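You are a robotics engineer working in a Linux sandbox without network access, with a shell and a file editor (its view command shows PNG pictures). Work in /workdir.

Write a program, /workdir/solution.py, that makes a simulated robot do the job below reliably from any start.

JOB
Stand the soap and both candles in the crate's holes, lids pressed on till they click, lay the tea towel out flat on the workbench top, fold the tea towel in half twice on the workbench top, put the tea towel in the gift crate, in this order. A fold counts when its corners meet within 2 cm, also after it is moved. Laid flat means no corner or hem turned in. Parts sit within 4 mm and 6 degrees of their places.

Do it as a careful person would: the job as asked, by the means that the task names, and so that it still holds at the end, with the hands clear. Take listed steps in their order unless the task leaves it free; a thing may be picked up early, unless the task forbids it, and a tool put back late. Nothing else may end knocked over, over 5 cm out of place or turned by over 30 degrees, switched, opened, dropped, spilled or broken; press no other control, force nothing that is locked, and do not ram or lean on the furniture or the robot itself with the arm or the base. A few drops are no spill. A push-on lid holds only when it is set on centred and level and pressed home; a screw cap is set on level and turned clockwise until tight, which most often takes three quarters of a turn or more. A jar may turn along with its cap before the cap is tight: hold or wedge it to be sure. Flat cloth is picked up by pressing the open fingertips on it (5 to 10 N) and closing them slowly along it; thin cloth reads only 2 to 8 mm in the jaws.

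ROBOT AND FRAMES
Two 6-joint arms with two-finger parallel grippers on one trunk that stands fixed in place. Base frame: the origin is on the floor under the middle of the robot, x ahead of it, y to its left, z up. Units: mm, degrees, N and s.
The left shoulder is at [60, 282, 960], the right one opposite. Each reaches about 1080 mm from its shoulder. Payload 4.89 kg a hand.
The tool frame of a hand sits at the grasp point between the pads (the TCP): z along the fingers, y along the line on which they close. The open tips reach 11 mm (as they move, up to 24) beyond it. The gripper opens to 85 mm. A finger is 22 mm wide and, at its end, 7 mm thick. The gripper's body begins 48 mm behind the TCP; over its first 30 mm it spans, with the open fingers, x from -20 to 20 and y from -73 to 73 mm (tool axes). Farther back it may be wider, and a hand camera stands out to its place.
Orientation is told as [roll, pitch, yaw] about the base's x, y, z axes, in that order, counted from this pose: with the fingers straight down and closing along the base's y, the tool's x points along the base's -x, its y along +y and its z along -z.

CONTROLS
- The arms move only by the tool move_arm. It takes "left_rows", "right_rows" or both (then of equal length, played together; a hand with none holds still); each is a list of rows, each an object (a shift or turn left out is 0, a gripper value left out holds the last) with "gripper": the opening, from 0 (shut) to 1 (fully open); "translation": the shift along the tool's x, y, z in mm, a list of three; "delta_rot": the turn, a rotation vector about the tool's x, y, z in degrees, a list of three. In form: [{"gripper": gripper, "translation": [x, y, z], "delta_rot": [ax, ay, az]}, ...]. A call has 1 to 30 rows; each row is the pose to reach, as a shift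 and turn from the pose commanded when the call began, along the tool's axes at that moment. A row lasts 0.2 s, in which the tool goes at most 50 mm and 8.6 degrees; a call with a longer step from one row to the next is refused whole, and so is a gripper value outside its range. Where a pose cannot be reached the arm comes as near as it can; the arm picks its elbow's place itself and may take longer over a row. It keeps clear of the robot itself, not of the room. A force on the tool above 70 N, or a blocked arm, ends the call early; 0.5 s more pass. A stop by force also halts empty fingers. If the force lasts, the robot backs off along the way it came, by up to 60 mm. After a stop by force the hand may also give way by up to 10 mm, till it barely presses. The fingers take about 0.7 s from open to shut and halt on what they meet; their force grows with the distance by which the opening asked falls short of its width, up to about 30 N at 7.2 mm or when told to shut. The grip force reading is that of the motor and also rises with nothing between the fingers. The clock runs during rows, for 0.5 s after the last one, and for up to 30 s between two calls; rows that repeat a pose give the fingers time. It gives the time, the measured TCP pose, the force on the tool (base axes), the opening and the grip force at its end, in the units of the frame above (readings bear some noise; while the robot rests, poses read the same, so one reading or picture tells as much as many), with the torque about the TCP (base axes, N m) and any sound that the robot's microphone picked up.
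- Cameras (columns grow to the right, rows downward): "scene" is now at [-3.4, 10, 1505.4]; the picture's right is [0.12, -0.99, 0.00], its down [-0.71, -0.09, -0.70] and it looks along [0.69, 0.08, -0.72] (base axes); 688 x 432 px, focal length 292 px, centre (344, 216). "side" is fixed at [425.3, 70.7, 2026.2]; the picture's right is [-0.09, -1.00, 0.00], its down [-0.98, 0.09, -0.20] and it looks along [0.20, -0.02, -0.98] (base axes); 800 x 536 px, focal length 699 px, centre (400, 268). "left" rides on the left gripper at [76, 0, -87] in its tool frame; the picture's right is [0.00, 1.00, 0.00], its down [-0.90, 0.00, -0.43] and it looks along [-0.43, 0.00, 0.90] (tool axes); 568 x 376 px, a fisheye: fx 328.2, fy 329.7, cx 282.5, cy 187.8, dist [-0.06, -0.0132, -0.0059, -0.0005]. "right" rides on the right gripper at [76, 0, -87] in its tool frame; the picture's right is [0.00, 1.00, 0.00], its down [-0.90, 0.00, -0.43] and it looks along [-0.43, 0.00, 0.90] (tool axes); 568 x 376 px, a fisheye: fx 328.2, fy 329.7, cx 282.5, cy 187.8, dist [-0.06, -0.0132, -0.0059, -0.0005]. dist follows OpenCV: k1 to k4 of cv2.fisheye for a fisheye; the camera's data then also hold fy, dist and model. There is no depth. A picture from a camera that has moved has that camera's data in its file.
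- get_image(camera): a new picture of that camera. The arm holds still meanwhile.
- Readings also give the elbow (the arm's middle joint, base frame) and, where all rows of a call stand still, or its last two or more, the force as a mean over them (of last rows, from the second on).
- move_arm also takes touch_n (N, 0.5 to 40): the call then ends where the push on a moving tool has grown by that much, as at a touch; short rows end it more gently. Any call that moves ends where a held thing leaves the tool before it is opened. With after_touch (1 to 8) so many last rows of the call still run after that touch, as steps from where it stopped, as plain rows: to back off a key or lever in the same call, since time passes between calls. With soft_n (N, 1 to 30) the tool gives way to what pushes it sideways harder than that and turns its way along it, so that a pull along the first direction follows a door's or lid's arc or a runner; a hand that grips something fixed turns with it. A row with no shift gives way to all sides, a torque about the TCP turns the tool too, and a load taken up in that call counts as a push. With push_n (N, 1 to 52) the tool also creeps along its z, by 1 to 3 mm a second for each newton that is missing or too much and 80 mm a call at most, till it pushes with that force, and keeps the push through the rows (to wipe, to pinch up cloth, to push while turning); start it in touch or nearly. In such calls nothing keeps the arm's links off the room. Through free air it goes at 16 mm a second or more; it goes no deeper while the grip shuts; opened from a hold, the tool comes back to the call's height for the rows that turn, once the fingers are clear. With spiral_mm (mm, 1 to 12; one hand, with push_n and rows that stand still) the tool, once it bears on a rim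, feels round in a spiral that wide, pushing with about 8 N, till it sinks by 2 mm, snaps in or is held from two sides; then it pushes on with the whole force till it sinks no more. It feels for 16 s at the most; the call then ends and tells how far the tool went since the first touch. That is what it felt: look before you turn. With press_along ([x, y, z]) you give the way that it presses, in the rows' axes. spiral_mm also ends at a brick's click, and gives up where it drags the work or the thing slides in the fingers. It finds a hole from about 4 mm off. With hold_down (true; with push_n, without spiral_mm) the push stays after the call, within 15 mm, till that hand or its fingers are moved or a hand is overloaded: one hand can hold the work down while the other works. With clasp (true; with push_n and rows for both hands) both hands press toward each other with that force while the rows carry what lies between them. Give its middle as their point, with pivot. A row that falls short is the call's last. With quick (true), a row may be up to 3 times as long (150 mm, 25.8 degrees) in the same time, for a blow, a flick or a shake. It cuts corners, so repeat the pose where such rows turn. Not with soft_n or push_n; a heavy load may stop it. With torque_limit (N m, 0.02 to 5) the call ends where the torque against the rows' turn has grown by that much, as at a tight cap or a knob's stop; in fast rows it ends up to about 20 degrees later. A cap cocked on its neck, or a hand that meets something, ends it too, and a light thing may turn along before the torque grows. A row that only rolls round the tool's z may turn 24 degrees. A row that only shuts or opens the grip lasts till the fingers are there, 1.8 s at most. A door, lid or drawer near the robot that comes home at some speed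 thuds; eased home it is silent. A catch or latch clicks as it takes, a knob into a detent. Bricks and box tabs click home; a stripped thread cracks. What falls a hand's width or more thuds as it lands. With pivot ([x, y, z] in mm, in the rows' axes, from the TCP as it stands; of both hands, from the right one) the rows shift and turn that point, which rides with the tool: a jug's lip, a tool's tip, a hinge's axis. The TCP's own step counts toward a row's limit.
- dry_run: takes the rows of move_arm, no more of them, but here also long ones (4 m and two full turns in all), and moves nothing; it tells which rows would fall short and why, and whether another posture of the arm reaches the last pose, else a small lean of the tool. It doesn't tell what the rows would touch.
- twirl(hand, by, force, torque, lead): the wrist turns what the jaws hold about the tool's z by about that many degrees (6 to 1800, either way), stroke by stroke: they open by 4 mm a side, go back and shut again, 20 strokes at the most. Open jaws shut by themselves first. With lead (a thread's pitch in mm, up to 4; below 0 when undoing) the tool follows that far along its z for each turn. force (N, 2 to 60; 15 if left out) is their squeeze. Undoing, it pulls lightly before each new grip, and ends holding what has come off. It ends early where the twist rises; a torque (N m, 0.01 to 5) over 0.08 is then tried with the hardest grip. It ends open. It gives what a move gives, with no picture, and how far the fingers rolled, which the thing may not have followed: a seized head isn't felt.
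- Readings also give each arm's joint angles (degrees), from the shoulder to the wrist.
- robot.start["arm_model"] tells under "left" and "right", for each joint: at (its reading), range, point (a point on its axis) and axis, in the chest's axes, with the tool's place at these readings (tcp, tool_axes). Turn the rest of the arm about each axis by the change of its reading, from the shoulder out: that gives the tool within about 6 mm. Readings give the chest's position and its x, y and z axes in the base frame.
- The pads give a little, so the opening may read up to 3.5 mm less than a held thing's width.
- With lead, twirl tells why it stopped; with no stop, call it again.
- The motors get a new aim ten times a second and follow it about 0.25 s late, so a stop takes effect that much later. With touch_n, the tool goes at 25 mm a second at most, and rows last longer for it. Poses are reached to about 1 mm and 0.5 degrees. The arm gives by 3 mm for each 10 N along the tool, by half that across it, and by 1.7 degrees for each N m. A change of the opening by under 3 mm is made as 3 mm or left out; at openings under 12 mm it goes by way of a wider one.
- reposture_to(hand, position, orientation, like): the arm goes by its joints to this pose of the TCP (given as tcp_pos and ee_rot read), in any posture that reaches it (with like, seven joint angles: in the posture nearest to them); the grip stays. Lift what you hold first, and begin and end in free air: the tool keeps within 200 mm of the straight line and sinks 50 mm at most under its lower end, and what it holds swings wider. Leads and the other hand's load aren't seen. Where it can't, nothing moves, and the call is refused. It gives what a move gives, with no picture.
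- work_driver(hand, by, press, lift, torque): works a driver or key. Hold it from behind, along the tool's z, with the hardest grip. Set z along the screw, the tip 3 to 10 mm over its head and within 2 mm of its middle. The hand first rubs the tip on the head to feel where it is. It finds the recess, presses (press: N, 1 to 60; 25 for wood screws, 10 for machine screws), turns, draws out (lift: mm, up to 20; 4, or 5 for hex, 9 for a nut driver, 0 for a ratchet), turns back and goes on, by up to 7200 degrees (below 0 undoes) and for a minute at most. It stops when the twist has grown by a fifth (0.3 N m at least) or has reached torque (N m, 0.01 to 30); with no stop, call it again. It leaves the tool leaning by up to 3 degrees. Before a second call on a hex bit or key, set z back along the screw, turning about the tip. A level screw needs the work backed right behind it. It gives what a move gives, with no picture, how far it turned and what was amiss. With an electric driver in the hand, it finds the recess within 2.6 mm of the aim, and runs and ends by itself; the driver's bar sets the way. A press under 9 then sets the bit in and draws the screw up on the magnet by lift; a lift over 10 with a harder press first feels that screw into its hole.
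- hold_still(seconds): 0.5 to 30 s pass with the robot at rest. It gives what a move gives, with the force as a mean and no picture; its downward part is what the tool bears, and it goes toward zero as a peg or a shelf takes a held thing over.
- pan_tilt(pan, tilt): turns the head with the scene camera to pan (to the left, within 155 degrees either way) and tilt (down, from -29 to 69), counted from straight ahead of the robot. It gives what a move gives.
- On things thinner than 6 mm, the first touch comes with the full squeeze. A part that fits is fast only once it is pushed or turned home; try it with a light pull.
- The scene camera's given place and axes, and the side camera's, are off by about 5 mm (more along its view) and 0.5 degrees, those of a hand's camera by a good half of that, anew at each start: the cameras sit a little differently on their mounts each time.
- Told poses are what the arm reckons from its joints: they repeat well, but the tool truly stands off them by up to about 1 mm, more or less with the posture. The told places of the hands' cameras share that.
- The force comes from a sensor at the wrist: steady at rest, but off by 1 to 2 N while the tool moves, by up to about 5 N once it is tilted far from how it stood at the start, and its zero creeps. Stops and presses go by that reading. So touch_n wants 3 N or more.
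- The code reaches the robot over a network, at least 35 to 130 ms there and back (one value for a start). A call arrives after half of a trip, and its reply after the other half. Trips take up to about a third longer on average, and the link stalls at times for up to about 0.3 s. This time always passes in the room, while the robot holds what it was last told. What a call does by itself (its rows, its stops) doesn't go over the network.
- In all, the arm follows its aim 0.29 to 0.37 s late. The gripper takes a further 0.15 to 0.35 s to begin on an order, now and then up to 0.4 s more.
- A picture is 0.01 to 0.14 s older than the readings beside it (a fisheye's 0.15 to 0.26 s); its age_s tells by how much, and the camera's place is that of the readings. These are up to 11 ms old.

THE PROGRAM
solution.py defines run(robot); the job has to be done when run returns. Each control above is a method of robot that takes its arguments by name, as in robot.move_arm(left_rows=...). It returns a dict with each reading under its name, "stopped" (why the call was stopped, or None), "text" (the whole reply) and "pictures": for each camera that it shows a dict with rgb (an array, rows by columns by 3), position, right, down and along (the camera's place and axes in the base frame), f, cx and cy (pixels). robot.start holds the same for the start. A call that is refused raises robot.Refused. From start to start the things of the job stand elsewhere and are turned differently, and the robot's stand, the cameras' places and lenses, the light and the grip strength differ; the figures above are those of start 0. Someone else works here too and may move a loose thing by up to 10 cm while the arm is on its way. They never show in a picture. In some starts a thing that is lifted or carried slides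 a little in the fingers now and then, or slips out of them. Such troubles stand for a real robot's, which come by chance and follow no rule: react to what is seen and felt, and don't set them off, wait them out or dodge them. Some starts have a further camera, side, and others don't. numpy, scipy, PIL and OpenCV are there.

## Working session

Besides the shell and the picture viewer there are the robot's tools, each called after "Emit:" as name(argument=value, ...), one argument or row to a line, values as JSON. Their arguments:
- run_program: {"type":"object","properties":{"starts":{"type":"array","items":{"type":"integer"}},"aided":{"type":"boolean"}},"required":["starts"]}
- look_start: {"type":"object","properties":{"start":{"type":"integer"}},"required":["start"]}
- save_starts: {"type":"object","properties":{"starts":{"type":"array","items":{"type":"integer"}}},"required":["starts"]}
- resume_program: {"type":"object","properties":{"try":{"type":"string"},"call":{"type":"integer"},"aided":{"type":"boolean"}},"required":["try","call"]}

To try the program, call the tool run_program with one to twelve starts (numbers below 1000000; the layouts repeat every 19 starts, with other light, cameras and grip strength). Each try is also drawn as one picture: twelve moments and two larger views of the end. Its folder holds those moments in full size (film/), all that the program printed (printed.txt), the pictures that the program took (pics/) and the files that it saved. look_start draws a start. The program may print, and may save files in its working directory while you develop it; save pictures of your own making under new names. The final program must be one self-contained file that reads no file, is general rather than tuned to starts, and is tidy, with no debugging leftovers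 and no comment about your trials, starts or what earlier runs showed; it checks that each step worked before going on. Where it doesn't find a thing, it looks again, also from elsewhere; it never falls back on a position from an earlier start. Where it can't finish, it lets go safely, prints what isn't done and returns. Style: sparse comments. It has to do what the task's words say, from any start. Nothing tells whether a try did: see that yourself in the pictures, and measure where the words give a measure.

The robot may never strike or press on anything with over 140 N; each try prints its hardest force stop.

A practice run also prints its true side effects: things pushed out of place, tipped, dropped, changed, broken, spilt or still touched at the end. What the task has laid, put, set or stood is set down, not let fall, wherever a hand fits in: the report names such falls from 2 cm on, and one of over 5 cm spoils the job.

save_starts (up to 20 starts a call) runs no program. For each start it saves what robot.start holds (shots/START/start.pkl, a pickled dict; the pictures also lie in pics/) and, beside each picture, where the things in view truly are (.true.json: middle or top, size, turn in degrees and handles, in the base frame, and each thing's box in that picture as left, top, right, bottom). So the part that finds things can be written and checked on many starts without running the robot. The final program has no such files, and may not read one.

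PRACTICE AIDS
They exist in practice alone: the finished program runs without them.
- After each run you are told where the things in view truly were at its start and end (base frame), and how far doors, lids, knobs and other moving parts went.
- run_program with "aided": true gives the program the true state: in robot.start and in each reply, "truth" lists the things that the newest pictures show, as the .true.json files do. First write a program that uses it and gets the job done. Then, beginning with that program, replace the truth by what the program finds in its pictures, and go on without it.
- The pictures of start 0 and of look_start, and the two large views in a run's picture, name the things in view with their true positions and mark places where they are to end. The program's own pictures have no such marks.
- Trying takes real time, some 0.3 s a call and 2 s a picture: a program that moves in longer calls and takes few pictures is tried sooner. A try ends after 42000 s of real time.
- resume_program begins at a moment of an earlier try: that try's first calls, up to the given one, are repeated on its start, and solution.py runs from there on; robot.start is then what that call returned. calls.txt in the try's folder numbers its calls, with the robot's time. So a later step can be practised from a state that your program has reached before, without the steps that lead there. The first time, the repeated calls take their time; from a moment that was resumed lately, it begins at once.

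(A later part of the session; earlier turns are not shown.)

```bash
cd /workdir; cat src/h_fold.py; cat src/z_main.py
```

```text
# ---------------------------------------------------------------- folding the towel

class Line:
    """A line across the cloth, its ends named by the hands that take them; the cloth trails toward body."""

    def __init__(self, right, left, side=1):
        self.ends = {"right": np.asarray(right, float), "left": np.asarray(left, float)}
        self.middle, self.length = (self.ends["right"] + self.ends["left"]) / 2, dist(right, left)
        self.way, self.side = unit(self.ends["left"] - self.ends["right"]), side
        self.body, self.yaw = -side * normal(self.way), bearing(self.way)

    def moved(self, middle, yaw):
        half = self.length / 2 * heading(yaw)
        return Line(np.asarray(middle) - half, np.asarray(middle) + half, self.side)


@dataclasses.dataclass
class Drape:
    """How the cloth is taken at a line, and how it hangs and is laid down."""
    width: float
    depth: float
    aside: float
    stored: float
    tilts: tuple
    sweep: tuple
    free: float = 0.0
    floor: float = 0.0
    drag: float = 0.0
    skim: float = 0.0
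    clear: float = 25.0


FIRST_FOLD = Drape(48, depth=3, aside=20, stored=24, tilts=(35, 25, 15, 0), sweep=((30, 16), (40, 70)),
                   free=TOWEL_LONG / 2 - 24, drag=120, skim=140)
SECOND_FOLD = Drape(FULL_GAP, depth=28, aside=26, stored=29, tilts=(0, -10, -20), sweep=((6, 8), (42, 14), (48, 70)))
INTO_CRATE = Drape(FULL_GAP, depth=34, aside=26, stored=35, tilts=(24, 12, 0), sweep=((26, 8), (30, 70)),
                   free=135, floor=6, drag=14, skim=45, clear=70)


class Move:
    """Both hands on the ends of a line, each pinch closing across it, from there to a goal."""

    def __init__(self, drape, line, goal, dips, turns):
        self.drape, self.line, self.goal, self.dips, self.turns = drape, line, goal, dips, turns
        self.tilting, self.slack = None, 0.0

    def poses(self, line, depth, z, tilt=0.0, gap=0.0, dips=None):
        """The poses with the fingertips that far toward the cloth's side, and tilted to point at it."""
        poses = {}
        for hand, dip, turn in zip(HANDS, dips or self.dips, self.turns):
            inward = -SIDE[hand] * line.way
            r = (turned(at(normal(line.body), 0), -tilt) @ turned(at(normal(inward), 0), dip)
                 @ tool(bearing(inward) + turn))
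            xy = line.ends[hand] + (self.drape.aside - self.slack * (hand == "right")) * inward + depth * line.body
            poses[hand] = tips_on(at(xy, BENCH_TOP + z), r, gap), r, gap
        return poses

    def taking(self):
        """From above the line down to the pinch."""
        return [self.poses(self.line, self.drape.depth, z, 0.0, self.drape.width) for z in (60, 16, -2)]

    def lifting(self):
        return [self.poses(self.line, self.drape.depth, z) for z in (30, self.drape.free + self.drape.clear)]

    def trailing(self, first_tilt, last_tilt, dips):
        """From hanging free, by a flat glide that sweeps the hems back, down to the crease on the goal."""
        d = self.drape
        run, low = d.free + d.drag, d.free + 8 - 0.28 * d.skim
        rest = run - d.skim
        return [self.poses(self.goal, d.stored + ahead, d.floor + z, first_tilt + k * (last_tilt - first_tilt), 0.0, dips)
                for ahead, z, k in ((run, d.free + d.clear - d.floor, 0), (run, d.free + 8, 0), (rest, low, 0.3),
                                    (0.44 * rest, 0.52 * low, 0.7), (0.11 * rest, 0.16 * low + 8, 1), (0, 10, 1))]

    def plan(self, arms):
        """Finds the descent with the most tilt at its end; gives that tilt, or None if the arms have no room."""
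        def fit(steps):
            return all(arms.clearance(step) > 10 for step in steps)

        d, taking, end = self.drape, self.taking(), self.poses(self.goal, 0, 0)
        if not fit(taking) or any(abs(arms.swing_and_spin(hand, *taking[-1][hand][:2], *end[hand][:2])[1]) > 150
                                  for hand in HANDS):
            return None
        near = [(self.dips[0] + a, self.dips[1] + b) for a, b in ((0, 0), (10, 0), (0, 10), (-10, 0), (0, -10))]
        for last, dips in itertools.product(d.tilts, near):
            if fit([self.poses(self.goal, d.stored - out, d.floor + z, last, 0.0, dips) for out, z in ((0, 8), (26, 40))]):
                for first in (0, 12, 24, 36):
                    self.tilting = first, last, dips
                    if fit(self.trailing(*self.tilting)):
                        return last
        return None


class EdgeMove(Move):
    """The same for an edge that stands out over the bench's front, taken with one finger under all its layers."""

    UPRIGHT = -20

    def under(self, depth, z, slant, gap=FULL_GAP):
        """The poses with the lower fingertips that far in from the edge."""
        run, rise = gap / 2 * heading(slant)
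        return self.poses(self.line, depth + run, z + rise, slant, gap)

    def taking(self):
        """Round the edge and up under it; then the fingers near each other and stand it up."""
        depth = self.drape.depth
        return ([self.under(*step) for step in ((-14, 40, 33), (-14, -31, 33), (depth, -43, 44), (depth, -20, 44))]
                + [self.under(depth, 3, 35, gap) for gap in np.linspace(FULL_GAP, 20, 10)]
                + [self.poses(self.line, depth + 10, 14, self.UPRIGHT, 20.0)])

    def shutting(self):
        """The outer fingers close on the inner ones, which would else drag the cloth along."""
        return [self.poses(self.line, self.drape.depth + 20 - gap / 2, 14, self.UPRIGHT, gap) for gap in (14.0, 8.0, 0.0, 0.0, 0.0)]

    def lifting(self):
        return [self.poses(self.line, depth, z) for depth, z in ((57, 32), (115, 165), (135, 210))]


class OverMove(EdgeMove):
    """Takes that edge over to the opposite one, on a path that leaves the lower half where it lies."""

    def lifting(self):
        return [self.poses(self.line, 55, 28)]

    def trailing(self, first_tilt, last_tilt, dips):
        stored, middle = self.drape.stored, dist(self.line.middle, self.goal.middle) / 2
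        return [self.poses(self.goal, depth, z, last_tilt - k * first_tilt, 0.0, dips) for depth, z, k in (
            (middle, middle - 45, 1), (stored + 70, 75, 0.6), (stored + 20, 30, 0), (stored, 10, 0))]


class Folder(ClothHands):
    """Folds the flat towel twice, and lays it in the crate."""

    DIPS = sorted(itertools.product(range(-30, 31, 10), repeat=2), key=lambda dips: math.hypot(*dips))
    slack = 0.0

    def choose(self, drape, ways, kind=Move):
        """Of several lines with their goals, the move with the hands most nearly upright: its cost, and the move."""
        best = (np.inf, None)
        for dips, (k, (line, goal)) in itertools.product(self.DIPS, enumerate(ways)):
            for turns in itertools.product((0, 180), repeat=2):
                cost, move = 2 * k + math.hypot(*dips), kind(drape, line, goal, dips, turns)
                tilt = move.plan(self.arms) if cost < best[0] else None
                if tilt is not None:
                    best = min(best, (cost + 1.2 * (drape.tilts[0] - tilt), move), key=lambda option: option[0])
        return best

    def check_place(self, cloth, hands=HANDS):
        """Makes sure by the hands' cameras that the towel still lies where it was seen."""
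        edges = np.concatenate([cloth.edges_in(self.arms.shot(hand)) for hand in hands])
        LOG("edges", len(edges), round(float(edges.mean()), 2))
        if edges.sum() < 0.7 * len(edges):
            raise Trouble("the towel is not where it was")

    def approach(self, move, cloth):
        """Brings the hands over the line; gives the steps from there to the pinch."""
        if move is None:
            raise Trouble("there is no room to move the towel")
        LOG("line", round(move.line.yaw), move.turns, move.dips, move.tilting)
        for hand in HANDS:
            self.packer.park(hand)
        first, *rest = move.taking()
        self.arms.travel(first, settle=3)
        self.check_place(cloth)
        return rest

    def hang_up(self, move):
        """Lifts the pinched line, and takes up the slack between the hands."""
        arms, self.held = self.arms, dict.fromkeys(HANDS, 0)
        TW(arms, "pinch", "right")
        self.check_holds()
        self.carry(move.lifting() + move.trailing(*move.tilting)[:1], 18, settle=4)
        p, r = arms.pose("right")
        arms.play(arms.plan([{"right": (p - at(20 * move.goal.way, 0), r)}], 1.5), touch_n=3)
        move.slack = max((p - arms.pos("right"))[:2] @ move.goal.way - 4, 0.0)
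        LOG("slack", (p - arms.pos("right"))[:2] @ move.goal.way, [arms.force(hand).round(1).tolist() for hand in HANDS], [arms.gap(hand) for hand in HANDS])
        TW(arms, "hung", "right")

    def lay_down(self, move):
        """Brings the held line down on its goal, and sweeps the fingers off it."""
        arms = self.arms
        self.carry(move.trailing(*move.tilting), 14, free_end=False, settle=2)
        TW(arms, "down", "right")
        arms.fingers({hand: [14.0, 26.0, 26.0] for hand in HANDS})
        self.held.clear()
        self.carry([{hand: (arms.pos(hand) + at(-out * move.goal.body, up), arms.rot(hand)) for hand in HANDS}
                    for out, up in move.drape.sweep], 8)

    def move_edge(self, move, cloth):
        steps = self.approach(move, cloth)
        self.arms.move(*steps[:2], step=5, settle=1, touch_n=8)
        self.arms.move(*steps[2:], step=5, swing=5, settle=2)
        TW(self.arms, "stood", "right")
        self.arms.play(move.shutting())
        self.hang_up(move)
        self.lay_down(move)

    def handy_y(self):
        """Where along the bench both hands get at the folded towel best."""
        return max(self.bench.right + 330, min(self.left_end() - 190, -110))

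    def draw_to_edge(self, frame, drape):
        """Slides the towel till its front edge stands out over the bench's; gives that edge, the back one and the towel."""
        line, deep = Line(frame.corners[0], frame.corners[3]), frame.sides[[0, 2]].mean()
        edge = line.moved([self.bench.front - drape.depth - 6, max(line.middle[1], self.handy_y())], 90)
        for _ in range(3):
            inside = max(58, self.bench.front + 22 - line.middle[0])
            self.wipe({hand: [each.ends[hand] - 25 * SIDE[hand] * each.way + inside * each.body for each in (line, edge)]
                       for hand in HANDS})
            frame = Frame(self.survey(("right", 0.55 * deep, edge.middle[1] - self.bench.right, 280 + 0.6 * deep)))
            back = Line(frame.corners[1], frame.corners[2])
            line = line.moved(back.middle - deep * back.body, line.yaw + wrap(frame.yaw() - line.yaw))
            LOG("edge", line.middle - edge.middle, line.yaw, back.length - edge.length)
            if abs(back.length - edge.length) > 14 or dist(line.middle, edge.middle) > 110:
                break
            if abs(line.middle[0] - edge.middle[0]) < 6 and abs(line.yaw - 90) < 3:
                return edge.moved([edge.middle[0], line.middle[1]], 90), edge.moved(back.middle, back.yaw), frame.cloth
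        raise Trouble("the towel did not slide to the edge")

    def fold_once(self, frame):
        """Pinches both ends of the middle line at once, and trails the hanging halves down."""
        lines = {0: Line(frame.middle(3), frame.middle(1)), 180: Line(frame.middle(1), frame.middle(3), -1)}
        move = self.choose(FIRST_FOLD, [(line, line.moved([self.bench.front + 178, self.bench.right + y], yaw))
                                        for y in (500, 460, 420) for yaw, line in lines.items()])[1]
        self.arms.move(self.approach(move, frame.cloth)[0], step=15)
        self.gather(HANDS, 10)
        self.hang_up(move)
        self.carry([{hand: (self.arms.pos(hand) + 25 * UP, self.arms.rot(hand)) for hand in HANDS}])
        self.shake(-100 * move.goal.body)
        self.arms.call("hold_still", seconds=1); TW(self.arms, "shaken", "right")
        self.lay_down(move)
        return self.folded(1)

    def fold_again(self, frame):
        """Takes both layers by the front edge, and lays that on the back edge."""
        edge, back, cloth = self.draw_to_edge(frame, SECOND_FOLD)
        self.move_edge(self.choose(SECOND_FOLD, [(edge, Line(*back.ends.values(), -1))], OverMove)[1], cloth)
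        frame = self.folded(2)
        LOG("over", (frame.corners[1:3] - back.middle) @ back.body)
        if ((frame.corners[1:3] - back.middle) @ back.body).max() > 19 + self.slack:
            raise Trouble("the upper half reaches over the lower one")
        return frame

    def folded(self, times):
        """The towel's frame, if it is seen to be folded that often with its corners together."""
        views = [("right", 170, 370, 420)] * (times == 2)
        frame = Frame(self.draw_back(self.survey(*views), 220 if times == 2 else 344, *views))
        if not frame.shows(times, self.slack) or times == 2 and frame.cloth.creased():
            raise Trouble("the towel does not lie as it should")
        return frame

    def turn_round(self, frame):
        """Spins the folded towel by half a turn under the open fingertips."""
        arms, bench, yaw = self.arms, self.bench, frame.yaw() - 90
        shares = (0, *np.linspace(0, 1, 5), 1)
        spots = [frame.corners.mean(0), *[(bench.front + 165, self.handy_y())] * 5, (bench.front + 125, self.handy_y())]
        for start, way in itertools.product((0, 180, 90, -90), (1, -1)):
            path = [{"right": (tips_on(at(xy, bench.top + 8), r, FULL_GAP), r)} for xy, share in zip(spots, shares)
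                    for r in [tool(yaw + start + share * (180 * way - yaw))]]
            spins = [arm_posture("right", *step["right"])[2] for step in path]
            if min(map(arms.clearance, path)) > 10 and abs(np.diff(spins)).max() < 90:
                break
        else:
            raise Trouble("there is no room to turn the towel")
        p, r = path[0]["right"]
        arms.travel({"right": (p + 70 * UP, r, FULL_GAP)}, settle=3)
        self.check_place(frame.cloth, ["right"])
        arms.move(path[0], step=15)
        arms.press("right", 8, 5)
        rows = arms.plan([{"right": (at(step["right"][0], arms.pos("right")[2]), step["right"][1])} for step in path[1:]], 6, 4)
        arms.play(rows + rows[-1:] * 2, push_n=8)
        arms.rise("right", 45, 15)

    def way_into(self, line, crate):
        """The towel's line with its goal in a crate, which is taken to stand there from now on."""
        self.packer.crate, room = crate, crate.compartment()
        self.bench.loose = crate.walls() + self.packer.packed()
        yaw = line.yaw + wrap(room.yaw - line.yaw, 180)
        return [(line, line.moved(room.xy + 78 * heading(yaw + 90), yaw))]

    def put_in_crate(self, frame):
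        """Takes the folded towel by its open edge, with the four corners in one hand, and lays it in the compartment."""
        packer = self.packer
        if frame.cloth.print_middle()[1] < frame.cloth.middle[1]:
            self.turn_round(frame)
            frame = self.folded(2)
        crate, (edge, _, cloth) = packer.crate, self.draw_to_edge(frame, INTO_CRATE)
        spare = crate.rim()[0][:, 1].min() - edge.ends["left"][1] - 50
        spots = (Crate(crate.xy - [0, by], crate.yaw) for by in (0, 50, 100, 150) if by < spare)
        spot = next((spot for spot in spots if self.choose(INTO_CRATE, self.way_into(edge, spot), EdgeMove)[0] < 32), crate)
        LOG("bring", spot.xy - crate.xy)
        packer.crate = crate
        packer.park("right")
        packer.slide_crate(spot, 20)
        self.move_edge(self.choose(INTO_CRATE, self.way_into(edge, packer.crate), EdgeMove)[1], cloth)

    def seen_in_crate(self):
        """The towel, if it is seen in or about the compartment."""
        packer = self.packer
        packer.park("right")
        packer.look_at_crate()
        room = packer.crate.compartment()
        shot = self.arms.look("left", at(room.xy, Crate.FLOOR), 360, gap=0.0)
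        TW(self.arms, "packed", "left")
        cloth = shot and Cloth(packer.without_packed(shot, *packer.filled), Bench(self.bench.front, room.xy[1] - 200, Crate.FLOOR + 6))
        return cloth if cloth and cloth.found and (room.beside(cloth.points) < 0).mean() > 0.2 else None

    def is_packed(self, cloth):
        return Frame(cloth).shows(2, self.slack + 4) and self.packer.crate.compartment().beside(cloth.outline).max() < 8

    def take_out(self, cloth):
        """Lifts the towel out of the crate and puts it on the bench."""
        arms, bench, room = self.arms, self.bench, self.packer.crate.compartment()
        spot = min(cloth.points[ndimage.binary_erosion(cloth.mask, iterations=12)[cloth.mask][::7]], key=lambda xy: dist(xy, room.xy))
        if not self.take("left", Corner(spot - [0, 38], heading(90)), 90):
            raise Trouble("there is no room to take the towel out of the crate")
        self.carry([{"left": self.holding("left", at(xy, bench.top + z), 90, 0)} for xy, z in (
            ([bench.front + 170, spot[1]], 200), ([bench.front + 170, spot[1]], 470), ([bench.front + 170, bench.right + 400], 470))])
        self.put_down("left")

# ---------------------------------------------------------------- the job

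class Job:
    STEPS = ["lay the towel out flat", "fold the towel once", "fold the towel again", "put the towel in the crate"]

    def __init__(self, arms):
        self.arms, self.packer = arms, Packer(arms)
        self.spreader = self.folder = self.home = None
        self.done = 0

    def put_down(self):
        for hands in filter(None, (self.spreader, self.folder)):
            hands.put_down(*hands.held)

    def fold_towel(self):
        """Takes the steps in turn, each from a look that shows the last one done."""
        folder, self.done = self.folder, 0
        self.packer.park("right")
        self.packer.look_at_crate()
        self.packer.make_room(640)
        LOG("STATE", keep(self.arms, self.packer, home=[*self.home.xy.round(1).tolist(), round(float(self.home.yaw), 1)]))
        frame = self.spreader.spread()
        for folds, step in enumerate((folder.fold_once, folder.fold_again, folder.put_in_crate)):
            self.done = folds + 1
            for last in (False, False, True):
                try:
                    frame = step(frame)
                    break
                except Trouble:
                    if last:
                        raise
                    self.put_down()
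                    frame = folder.folded(folds)

    def do(self):
        packer = self.packer
        packer.find_room()
        packer.pack()
        packer.look_at_crate()
        self.home = packer.crate
        self.spreader, self.folder = Spreader(self.arms, packer), Folder(self.arms, packer)
        for _ in range(8):
            try:
                self.fold_towel()
            except Trouble:
                self.put_down()
            cloth = self.folder.seen_in_crate()
            if cloth and self.done == 3 and self.folder.is_packed(cloth):
                self.done = 4
                return
            if self.arms.state["t"] > TIME_LIMIT:
                raise Trouble("the time is up")
            self.folder.slack = min(self.folder.slack + 0.7, 3.5)
            if cloth:
                self.folder.take_out(cloth)

    def tidy_up(self):
        self.put_down()
        if self.home:
            self.packer.park("right")
            self.packer.slide_crate(self.home, 10)
        if self.arms.bench:
            self.packer.park("left")


def run(robot):
    job = Job(Arms(robot))
    for step in (job.do, job.tidy_up):
        try:
            step()
        except Trouble as trouble:
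            print("Stopped:", trouble)
    for item in job.packer.undone() + job.STEPS[job.done:]:
        print("Not done:", item)
```

```bash
cd /workdir; cat src/e_parts.py
```

```text
# ---------------------------------------------------------------- the soap, the candles and their lids

def finger_spheres(p, r, gap):
    return np.array([[*(p + r @ [x, side * (gap / 2 + radius), tip_reach(gap) - back]), radius]
                     for side in (-1, 1) for x in (-7, 0, 7) for back, radius in ((4, 4), (14, 6), (30, 9))])


class Grasp:
    """A way to hold a part, from where it stands to its seat."""

    def __init__(self, part, start, end, width):
        self.start, self.end, self.width = start, end, width
        self.inset = 5.0 if part.kind == "lid" else 9.0
        self.opening = min(FULL_GAP, width + 20)

    def pose(self, xy, top, r):
        return at(xy, top - self.inset) - (tip_reach(self.width) - self.inset) * r[:, 2], r


class Packer:
    """Finds the crate, and stands the parts in it."""

    HAND = "left"

    def __init__(self, arms):
        self.arms = arms
        self.crate, self.parts, self.shots, self.turning_spot = None, [], [], None
        self.filled = {"soap": [False], "candle": [False, False], "lid": [False, False]}
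        self.clicked = [False, False]

    def park(self, hand):
        bench = self.arms.bench
        y = min(bench.right + 900, 600) if hand == "left" else min(bench.right + 190, -260)
        self.arms.travel({hand: ([bench.front - 70, y, bench.top + 320], tool())})

    def find_room(self):
        arms = self.arms
        for pan, tilt in ((None, None), (8, 48), (-10, 55), (25, 55), (8, 38)):
            if pan is not None:
                arms.call("pan_tilt", pan=pan, tilt=tilt)
            shot = arms.shot("scene")
            arms.bench = find_bench(shot)
            self.crate = arms.bench and find_crate(shot, arms.bench)
            if self.crate:
                break
        else:
            raise Trouble("the workbench and the crate were not found")
        self.calibrate()
        bench = arms.bench
        for ahead, aside in ((90, 130), (60, 190), (130, 100)):
            shot = arms.look("right", [bench.front + ahead, bench.right + aside, bench.top], 330)
            exact = shot and find_bench(shot, bench)
            if exact:
                arms.bench = exact
                break
        self.turning_spot = np.array([bench.front + 180, self.crate.xy[1]])
        self.park("right")

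    def calibrate(self):
        arms = self.arms
        for turn in (0, 25, -25):
            self.park("left")
            shots = [arms.look("right", at(self.crate.xy, Crate.INSERT), 340, 60 + turn / 2)]
            self.park("right")
            for yaw in (-100, 100, 0):
                shots.append(arms.look("left", at(self.crate.xy, Crate.INSERT), 320, yaw + turn, 15))
            shots = [shot for shot in shots if shot]
            self.crate = find_crate(shots[-1], arms.bench) or self.crate
            found = calibrate(shots, self.crate)
            if found:
                arms.mounts, self.crate = found
                return
        raise Trouble("the cameras could not be made to agree on the crate")

    def see_crate(self, shot):
        crate = copy.copy(self.crate)
        if crate.snap(shot) < 150:
            crate = find_crate(shot, self.arms.bench, self.crate.yaw + np.arange(-40, 41, 2))
            if crate is None or crate.snap(shot) < 110:
                return False
        self.crate = crate
        return True

    def seated(self, kind, k):
        """The part as it stands in its place."""
        seat = self.crate.slot() if kind == "soap" else self.crate.holes()[k]
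        return Part(kind, seat.xy, seat.yaw, Part.SEATS[kind])

    def packed(self):
        return [self.seated(kind, k) for kind, seats in self.filled.items() for k, full in enumerate(seats) if full]

    def check_seats(self, shot):
        """Notes which seats are filled; gives those that the picture tells of."""
        told = set()
        for kind, k in (("soap", 0), ("lid", 0), ("lid", 1), ("candle", 0), ("candle", 1)):
            covered = kind == "candle" and self.filled[kind][k] and (self.seated("lid", k).showing(shot) or 0) > 0.3
            share = 1.0 if covered or kind == "candle" and self.filled["lid"][k] else self.seated(kind, k).showing(shot)
            if share is not None:
                self.filled[kind][k] = share > (0.4 if self.filled[kind][k] else 0.93)
                told.add((kind, k))
        self.clicked = [clicked and on for clicked, on in zip(self.clicked, self.filled["lid"])]
        return told

    def without_packed(self, shot, *kinds):
        for part in self.packed():
            if part.kind in kinds:
                shot.hide(part.hull(Crate.INSERT))
        return shot

    def survey(self):
        """Looks at the crate, from several sides if need be, till every part is accounted for."""
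        arms, self.parts, self.shots, told = self.arms, [], [], set()
        for yaw, away in ((0, 320), (-80, 330), (80, 330), (0, 420), (-130, 400), (130, 400)):
            shot = arms.look(self.HAND, at(self.crate.xy, Crate.INSERT), away, yaw)
            if shot is None or not self.see_crate(shot):
                continue
            told |= self.check_seats(shot)
            self.shots.append(self.without_packed(shot, *self.filled))
            self.parts += [new for new in find_parts(shot, arms.bench, self.crate)
                           if all(old.kind != new.kind or dist(old.xy, new.xy) > 15 for old in self.parts)]
            arms.bench.loose = self.crate.walls() + self.packed() + self.parts
            missing = [seats.count(False) - sum(part.kind == kind for part in self.parts)
                       for kind, seats in self.filled.items()]
            LOG("survey", missing, len(told))
            if not any(missing) and (self.parts or len(told) == 5):
                return
            if min(missing) < 0:
                self.parts = []

    def next_move(self, doubtful):
        for kind, seats in self.filled.items():
            moves = [(part, k) for part in self.parts if part.kind == kind for k, full in enumerate(seats)
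                     if not full and (kind != "lid" or self.filled["candle"][k])]
            if moves and kind not in doubtful:
                return min(moves, key=lambda move: dist(move[0].xy, self.seated(kind, move[1]).xy))
        return None

    def undone(self):
        return ([f"a {kind} is not in its place" for kind, seats in self.filled.items() if not all(seats)]
                or ["a lid has not clicked"] * (not all(self.clicked)))

    def pack(self):
        """Puts in the parts that stand ready; then it sees to those that gave trouble or lie about."""
        pressed, doubtful = [0, 0], set()
        for _ in range(26):
            self.survey()
            move = self.next_move(doubtful)
            slack = [k for k in (0, 1) if self.filled["lid"][k] and not self.clicked[k] and pressed[k] < 5]
            missing = [kind for kind, seats in self.filled.items() if not all(seats)]
            try:
                if move:
                    doubtful.add(move[0].kind)
                    self.transfer(*move)
                    doubtful.remove(move[0].kind)
                elif slack:
                    k = slack[0]
                    pressed[k] += 1
                    if pressed[k] % 2:
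                        self.press_lid(k)
                    else:
                        self.filled["lid"][k] = False
                        self.arms.bench.loose = self.crate.walls() + self.packed()
                        self.stand_up("lid", [at(self.crate.holes()[k].xy, self.seated("lid", k).top)])
                elif missing:
                    doubtful.discard(missing[0])
                    self.stand_up(missing[0], self.spots_of(missing[0]))
                else:
                    return
            except Trouble:
                self.let_go()

    def spots_of(self, kind):
        """Where the last pictures show the colour of a kind of part, in and about the crate."""
        spots = []
        for shot in self.shots:
            for pixels in patches(shot, kind):
                spot = shot.on_level(pixels.mean(0), Crate.INSERT)
                if self.crate.beside(spot) < 120 and spot[0] < self.arms.bench.ledge and all(dist(spot, s) > 40 for s in spots):
                    spots.append(spot)
        return sorted(spots, key=self.crate.beside)[:3]

    def find_fallen(self, kind, spots):
        """Of the parts at these spots the one that leans most."""
        found = []
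        for spot in spots:
            shots = [self.arms.look(self.HAND, spot, 260, side=side) for side in ((0, -0.6, 1), (-0.7, 0, 1), (0, 0.6, 1))]
            with contextlib.suppress(Trouble):
                found.append(Fallen(kind, spot, [self.without_packed(shot, kind) for shot in shots if shot], self.crate))
                LOG("fallen", kind, found[-1].middle, 10 * found[-1].axes[:, 2], found[-1].miss)
        if not found:
            raise Trouble(f"the {kind} was not found")
        return min(found, key=lambda fallen: fallen.axes[2, 2])

    def righting(self, fallen, soap):
        """A slanted grip across a fallen part, and the same hand with the part stood up on the compartment's floor."""
        def fit(p, r, gap):
            balls = finger_spheres(p, r, gap)
            fingers = min((solid.gap(balls[:, :3]) - balls[:, 3]).min() for solid in (*solids, *floors))
            return fingers > 0.5 and min(arms.clearance({self.HAND: (p - back * r[:, 2], r)}) for back in (0, 60)) > 3

        arms, up, room = self.arms, fallen.axes[:, 2], self.crate.compartment()
        solids = arms.bench.loose
        floors = [self.crate.box((0, 0), (153, 152), Crate.FLOOR), self.crate.box((0, 0), (999, 999), BENCH_TOP)]
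        lean = math.degrees(math.acos(np.clip(up[2], -1, 1)))
        hinge = unit(np.cross(up, UP))
        lines = fallen.axes.T[:2] if soap else [turned(up, turn) @ hinge for turn in range(0, 180, 30)]
        grips = []
        for line, way, slant, deep in itertools.product(lines, (1, -1), range(-60, 61, 10), (10, 6, 2)):
            width, z = np.ptp(fallen.shape @ fallen.axes.T @ line), turned(line, slant) @ unit(line * line[2] - UP)
            r = np.column_stack([np.cross(way * line, z), way * line, z])
            p = fallen.middle + (deep - tip_reach(width)) * z
            if abs(line[2]) < 0.6 and fit(p, r, min(FULL_GAP, width + 16)):
                grips.append((p, r, width, 10 - deep))
        spots = [room.place(local) for local in itertools.product((0, -70, 70), (0, -40, 40))]
        spots = [xy for xy in spots if min(solid.beside(xy) for solid in solids) > 55]
        for by in (min(lean, 120), min(lean, 90), lean / 2, 0):
            tip = turned(hinge, by)
            height = Crate.FLOOR - (fallen.shape @ (tip @ fallen.axes)[2]).min()
            for p, r, width, _ in sorted(grips, key=lambda grip: max(grip[1][2, 2], (tip @ grip[1])[2, 2]) + grip[3] / 50)[:24]:
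                for yaw, xy in itertools.product(sorted(range(-150, 181, 30), key=abs), spots):
                    turn = turned(UP, yaw) @ tip
                    end = at(xy, height) + turn @ (p - fallen.middle), turn @ r
                    if fit(*end, min(FULL_GAP, width + 12)) and self.swing_over((p, r), end):
                        return (p, r), end, width
        raise Trouble("there is no room to stand a part up")

    def swing_over(self, start, end):
        """Waypoints from one low pose to another, if they are clear."""
        way = [{self.HAND: (at(p, z), r)} for (p, r), z in ((start, Crate.RIM + 85), (end, Crate.RIM + 85), (end, end[0][2] + 12))]
        return way if min(map(self.arms.clearance, self.arms.plan(way, start={self.HAND: start}))) > 3 else None

    def stand_up(self, kind, spots):
        arms, hand = self.arms, self.HAND
        fallen = self.find_fallen(kind, spots)
        same = [part for part in self.parts if part.kind == kind and dist(part.xy, fallen.middle[:2]) < 30]
        if same and fallen.axes[2, 2] > 0.98:
            return
        arms.bench.loose = [solid for solid in arms.bench.loose if solid not in same]
        (p, r), end, width = self.righting(fallen, kind == "soap")
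        LOG("right", width, 10 * r[:, 2], 10 * end[1][:, 2], end[0])
        arms.travel({hand: (p - 60 * r[:, 2], r, min(FULL_GAP, width + 16))}, settle=3)
        if arms.move({hand: (p, r)}, step=5, touch_n=6) and dist(arms.pos(hand), p) > 4:
            raise Trouble(f"something is in the way of the {kind}")
        arms.fingers({hand: [max(0.0, width - 12)] * 3})
        if abs(arms.gap(hand) - width) > 9 or arms.move(*self.swing_over((p, r), end), step=18, swing=6, settle=3):
            raise Trouble(f"the {kind} was missed")
        arms.lower(hand, 16, 6, 2.5)
        LOG("down", arms.gap(hand), arms.pos(hand) - end[0], arms.force(hand))
        arms.fingers({hand: [arms.gap(hand) + 14] * 2})
        arms.move({hand: (arms.pos(hand) - 60 * end[1][:, 2], end[1])}, step=15)

    def let_go(self):
        arms, hand = self.arms, self.HAND
        if 15 < arms.gap(hand) < 75 and arms.state[hand + "_grip_force"] > 12:
            arms.lower(hand, arms.pos(hand)[2] - BENCH_TOP - 24, 5)
            arms.fingers({hand: [arms.gap(hand) + 14] * 2})
        arms.rise(hand, max(10.0, BENCH_TOP + 125 - arms.pos(hand)[2]))

    def room_for(self, p, r, gap, without):
        """Clearance of the arm, and of the fingers, with the hand low over the crate."""
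        arm = min(self.arms.clearance({self.HAND: (p + lift * UP, r)}) for lift in (0, 25, 55))
        balls = finger_spheres(p, r, gap)
        return arm, min((solid.gap(balls[:, :3]) - balls[:, 3]).min()
                        for solid in self.arms.bench.loose if solid not in without)

    def choose_grasp(self, part, seat):
        if part.kind == "soap":
            turns = [wrap(seat.yaw - part.yaw, 180) + half for half in (0, 180)]
            options = [(part.yaw + quarter, turn, 70.0 if quarter % 180 else 25.0)
                       for quarter in (0, 90, 180, 270) for turn in turns]
        else:
            options = [(yaw, turn, 2 * part.radius) for yaw in range(-165, 181, 15)
                       for turn in (0, -30, 30, -60, 60, -90, 90)]
        without = [solid for solid in self.arms.bench.loose if min(dist(solid.xy, p.xy) for p in (part, seat)) < 5
                   and isinstance(solid, Part)]
        best = (np.inf, None)
        for pitch in (0, 10, 20, 30):
            for yaw, turn, width in options:
                cost = pitch + 0.05 * abs(wrap(yaw)) + 0.1 * abs(turn) + 12 * (width == 70)
                if cost >= best[0]:
                    continue
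                grasp = Grasp(part, tool(yaw, pitch), tool(yaw + turn, pitch), width)
                arm, fingers = np.min([
                    self.room_for(*grasp.pose(part.xy, part.top, grasp.start), grasp.opening, without),
                    self.room_for(*grasp.pose(seat.xy, seat.top, grasp.end), width + 12, without)], axis=0)
                cost += 3 * max(0, 12 - arm) + 4 * max(0, 6 - fingers)
                if arm > 3 and fingers > 1.5 and cost < best[0]:
                    best = (cost, grasp)
        if best[1] is None:
            raise Trouble(f"there is no room to take the {part.kind}")
        return best[1]

    def pick(self, part, grasp):
        arms, hand = self.arms, self.HAND
        p, r = grasp.pose(part.xy, part.top, grasp.start)
        arms.travel({hand: (p + 55 * UP, r, grasp.opening)}, settle=3)
        seen = copy.copy(part)
        if seen.snap(arms.shot(hand), (5, 3, 2)) < 0.3 or dist(seen.xy, part.xy) > 5:
            raise Trouble(f"the {part.kind} is not where it was")
        part.xy = (part.xy + seen.xy) / 2
        p, r = grasp.pose(part.xy, part.top, grasp.start)
        if arms.move({hand: (p + 30 * UP, r)}, {hand: (p, r)}, step=5, touch_n=6):
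            raise Trouble(f"something is in the way of the {part.kind}")
        arms.fingers({hand: [max(0.0, grasp.width - 12)] * 3})
        if abs(arms.gap(hand) - grasp.width) > 4:
            arms.fingers({hand: [grasp.opening] * 2})
            raise Trouble(f"the {part.kind} was missed")

    def carry(self, part, grasp, goal, r, stop):
        """Takes the held part low over everything on its way, to stop that far above where it is to stand."""
        arms, hand = self.arms, self.HAND
        p0, r0 = arms.pose(hand)
        p1 = grasp.pose(goal.xy, goal.top, r)[0]
        way = np.linspace(p0[:2], p1[:2], 30)
        reach = part.radius + np.linalg.norm(part.half) + 12
        clear = max([Crate.INSERT] + [solid.top for solid in arms.bench.loose if solid is not part
                                      and solid.beside(way).min() < reach]) + 12
        z = max(p1[2] + max(stop, clear - (goal.top - goal.height)), p0[2])
        arms.move({hand: (at(p0, z), r0)}, {hand: (at(p1, z), r)}, {hand: (p1 + stop * UP, r)},
                  step=18, swing=6, settle=3)
        if abs(arms.gap(hand) - grasp.width) > 4:
            raise Trouble(f"the {part.kind} slipped out")

    def transfer(self, part, k):
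        arms, hand, lid = self.arms, self.HAND, part.kind == "lid"
        depth = 7.0 if lid else Crate.INSERT - Crate.FLOOR
        grasp = self.choose_grasp(part, self.seated(part.kind, k))
        self.pick(part, grasp)
        home, yaw, clicks = self.crate.local(part.xy), self.crate.yaw, arms.clicks
        for _ in range(2):
            r = turned(UP, self.crate.yaw - yaw) @ grasp.end
            self.carry(part, grasp, self.seated(part.kind, k), r, depth + 10)
            aim = self.aim(part, grasp, k, depth + 10)
            if aim is not None:
                break
            arms.rise(hand, 90)
            arms.call("hold_still", seconds=0.5)
            self.see_crate(arms.shot(hand))
        if aim is None or not self.insert(*grasp.pose(aim, self.seated(part.kind, k).top, r), depth):
            back = copy.copy(part)
            back.xy = self.crate.place(home) if self.crate.beside(self.crate.place(home)) < 0 else part.xy
            self.carry(part, grasp, back, turned(UP, self.crate.yaw - yaw) @ grasp.start, 16)
            raise Trouble(f"the {part.kind} did not go in")
        arms.fingers({hand: [grasp.width + 12] * 2})
        arms.rise(hand, 40)
        self.filled[part.kind][k] = True
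        arms.bench.loose = self.crate.walls() + self.packed() + [p for p in self.parts if p is not part]
        if lid:
            self.clicked[k] = arms.clicks > clicks
            self.press_lid(k)

    def aim(self, part, grasp, k, above):
        """The seat's middle after a look from right above it, or None if the crate is not where it was."""
        shot, seat = self.arms.shot(self.HAND), self.seated(part.kind, k)
        held = Part(part.kind, seat.xy, seat.yaw, Part.SEATS[part.kind] + above)
        for solid in (held, *self.packed(), *[p for p in self.parts if p is not part]):
            shot.hide(solid.hull())
        crate = copy.copy(self.crate)
        agreeing = crate.snap(shot, (3, 2))
        seen = crate.place(self.crate.local(seat.xy))
        LOG("aim", part.kind, agreeing, seen - seat.xy, crate.yaw - self.crate.yaw)
        if agreeing < 22:
            return None
        return (seat.xy + seen) / 2 if agreeing > 45 else seat.xy

    def insert(self, p, r, depth):
        arms, hand = self.arms, self.HAND

        def short():
            return arms.pos(hand)[2] - p[2]

        arms.move({hand: (p + (depth + 5) * UP, r)}, {hand: (p - 4 * UP, r)}, step=2.5, touch_n=5)
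        LOG("touch", short())
        if short() > 1.5:
            arms.press(hand, 9)
            LOG("press", short())
        if 3 < short() < depth - 6:
            arms.press(hand, 14, 8, soft_n=3)
            LOG("soft", short())
        if max(3, depth - 6) < short() < depth + 9:
            arms.press(hand, 11, 3, spiral_mm=3.5)
            LOG("spiral", short())
        return short() < max(5, depth - 8)

    def press_lid(self, k):
        arms, hand = self.arms, self.HAND
        now = bearing(arms.rot(hand)[:2, 1]) - 90
        for pitch, yaw in ((pitch, yaw) for pitch in (0, 10, 20, 30) for yaw in (now, 0, -30, 30, -60, 60)):
            r = tool(yaw, pitch)
            p = tips_on(at(self.crate.holes()[k].xy, self.seated("lid", k).top), r, 0.0)
            if min(arms.clearance({hand: (p + lift * UP, r)}) for lift in (-3, 25)) > 6:
                break
        else:
            raise Trouble("there is no room to press a lid")
        arms.travel({hand: (p + 22 * UP, r, 0.0)}, settle=3)
        clicks = arms.clicks
        if not arms.lower(hand, 27, 5):
            raise Trouble("no lid was felt on the candle")
        LOG("lid top", arms.pos(hand)[2] - p[2])
        for force in (26, 40, 52):
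            arms.press(hand, force, 9)
            LOG("lid", force, arms.pos(hand)[2] - p[2], arms.state.get("heard"))
            if self.clicked[k] or arms.clicks > clicks:
                self.clicked[k] = True
                break
        arms.rise(hand, 40)

    def look_at_crate(self):
        for yaw, away in ((0, 330), (-60, 400), (60, 400)):
            shot = self.arms.look(self.HAND, at(self.crate.xy, Crate.INSERT), away, yaw)
            if shot is not None and self.see_crate(shot):
                self.arms.bench.loose = self.crate.walls() + self.packed()
                return shot
        raise Trouble("the crate was not seen")

    def left_limit(self):
        """How far to the left of the crate the bench is bare."""
        bench, start = self.arms.bench, self.crate.rim()[0][:, 1].max() + 10
        shot = self.arms.look(self.HAND, [bench.front + 180, min(start + 60, bench.left - 230), bench.top], 360, 0, gap=0)
        if shot is None or start > bench.left - 60:
            return start
        view = TopView(shot, (bench.front + 15, start), (bench.front + 350, bench.left - 20), bench.top + 10, 2.0)
        r, g, b = np.moveaxis(view.logs(3.0), -1, 0)
        red, yellow = (v - np.median(v[:, :15][view.seen[:, :15]]) for v in (r - g, g - b))
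        taken = opened(view.seen & (abs(red - 0.75 * yellow) > 0.13), 3)
        return view.y[taken].min() if taken.any() else bench.left - 60

    def make_room(self, width):
        """Slides the crate aside till that much of the bench is free to the right of it, and sets it square."""
        bench, crate = self.arms.bench, self.crate
        yaw = -90.0 if abs(wrap(crate.yaw + 90)) < 105 else 90.0
        if abs(wrap(crate.yaw - yaw)) < 10 and crate.rim()[0][:, 1].min() > bench.right + width - 15:
            return
        limit = self.left_limit() - 18
        y = min(limit - 153, max(crate.xy[1], bench.right + width + 153))
        self.turning_spot = np.array([bench.front + 180, min(y, limit - 218)])
        LOG("room", limit - bench.right, y - crate.xy[1], wrap(yaw - crate.yaw))
        self.slide_crate(Crate((min(crate.xy[0], bench.front + 200), y), yaw), 14)

    def slide_crate(self, goal, within):
        arms, hand = self.arms, self.HAND
        for _ in range(4):
            self.look_at_crate()
            crate, turn = self.crate, wrap(goal.yaw - self.crate.yaw)
            LOG("slide", goal.xy - crate.xy, turn)
            if dist(crate.xy, goal.xy) + 2.5 * abs(turn) < within:
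                return
            pivot = self.turning_spot if abs(turn) > 20 else min(crate.xy, goal.xy, key=lambda xy: xy[1])
            turns = np.linspace(0, turn, 2 + int(abs(turn) / 12))
            stages = [crate, *(Crate(pivot, crate.yaw + by) for by in turns), Crate(goal.xy, crate.yaw + turn)]
            arms.bench.loose = []
            holds = []
            for spot, along in (((150, -20), 90), ((-150, -20), 90), ((0, -149), 0), ((90, -149), 0), ((-90, -149), 0),
                                ((150, -100), 90), ((-150, -100), 90)):
                for flip in (0, 180):
                    path = [{hand: (at(c.place(spot), BENCH_TOP + 38), tool(c.yaw + along + flip))} for c in stages]
                    room = min(map(arms.clearance, path[:1] + arms.plan(path[1:], start=path[0])))
                    lever = abs(normal(unit(goal.xy - crate.xy)) @ (crate.place(spot) - crate.xy))
                    if room > 10 and abs(arms.swing_and_spin(hand, *path[0][hand], *path[-1][hand])[1]) < 130:
                        holds.append((lever + 0.2 * abs(wrap(crate.yaw + along + flip)), len(holds), path))
            if not holds:
                raise Trouble("the crate cannot be taken hold of")
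            path = min(holds)[2]
            p, r = path[0][hand]
            arms.travel({hand: (p + 60 * UP, r, 30.0)})
            if not arms.move({hand: (p + 24 * UP, r)}, path[0], step=5, touch_n=6):
                arms.fingers({hand: [0.0] * 3})
                if 2.5 < arms.gap(hand) < 10:
                    arms.move(*path[1:], step=8, swing=2.5, settle=2)
                    yaw = crate.yaw + wrap(bearing(arms.rot(hand)[:, 1]) - bearing(r[:, 1]))
                    self.crate = Crate(Crate(arms.pos(hand)[:2], yaw).place(-crate.local(p)), yaw)
                    LOG("slid", arms.force(hand), arms.gap(hand))
                arms.fingers({hand: [26.0] * 2})
            arms.rise(hand, 70)
        self.look_at_crate()
```

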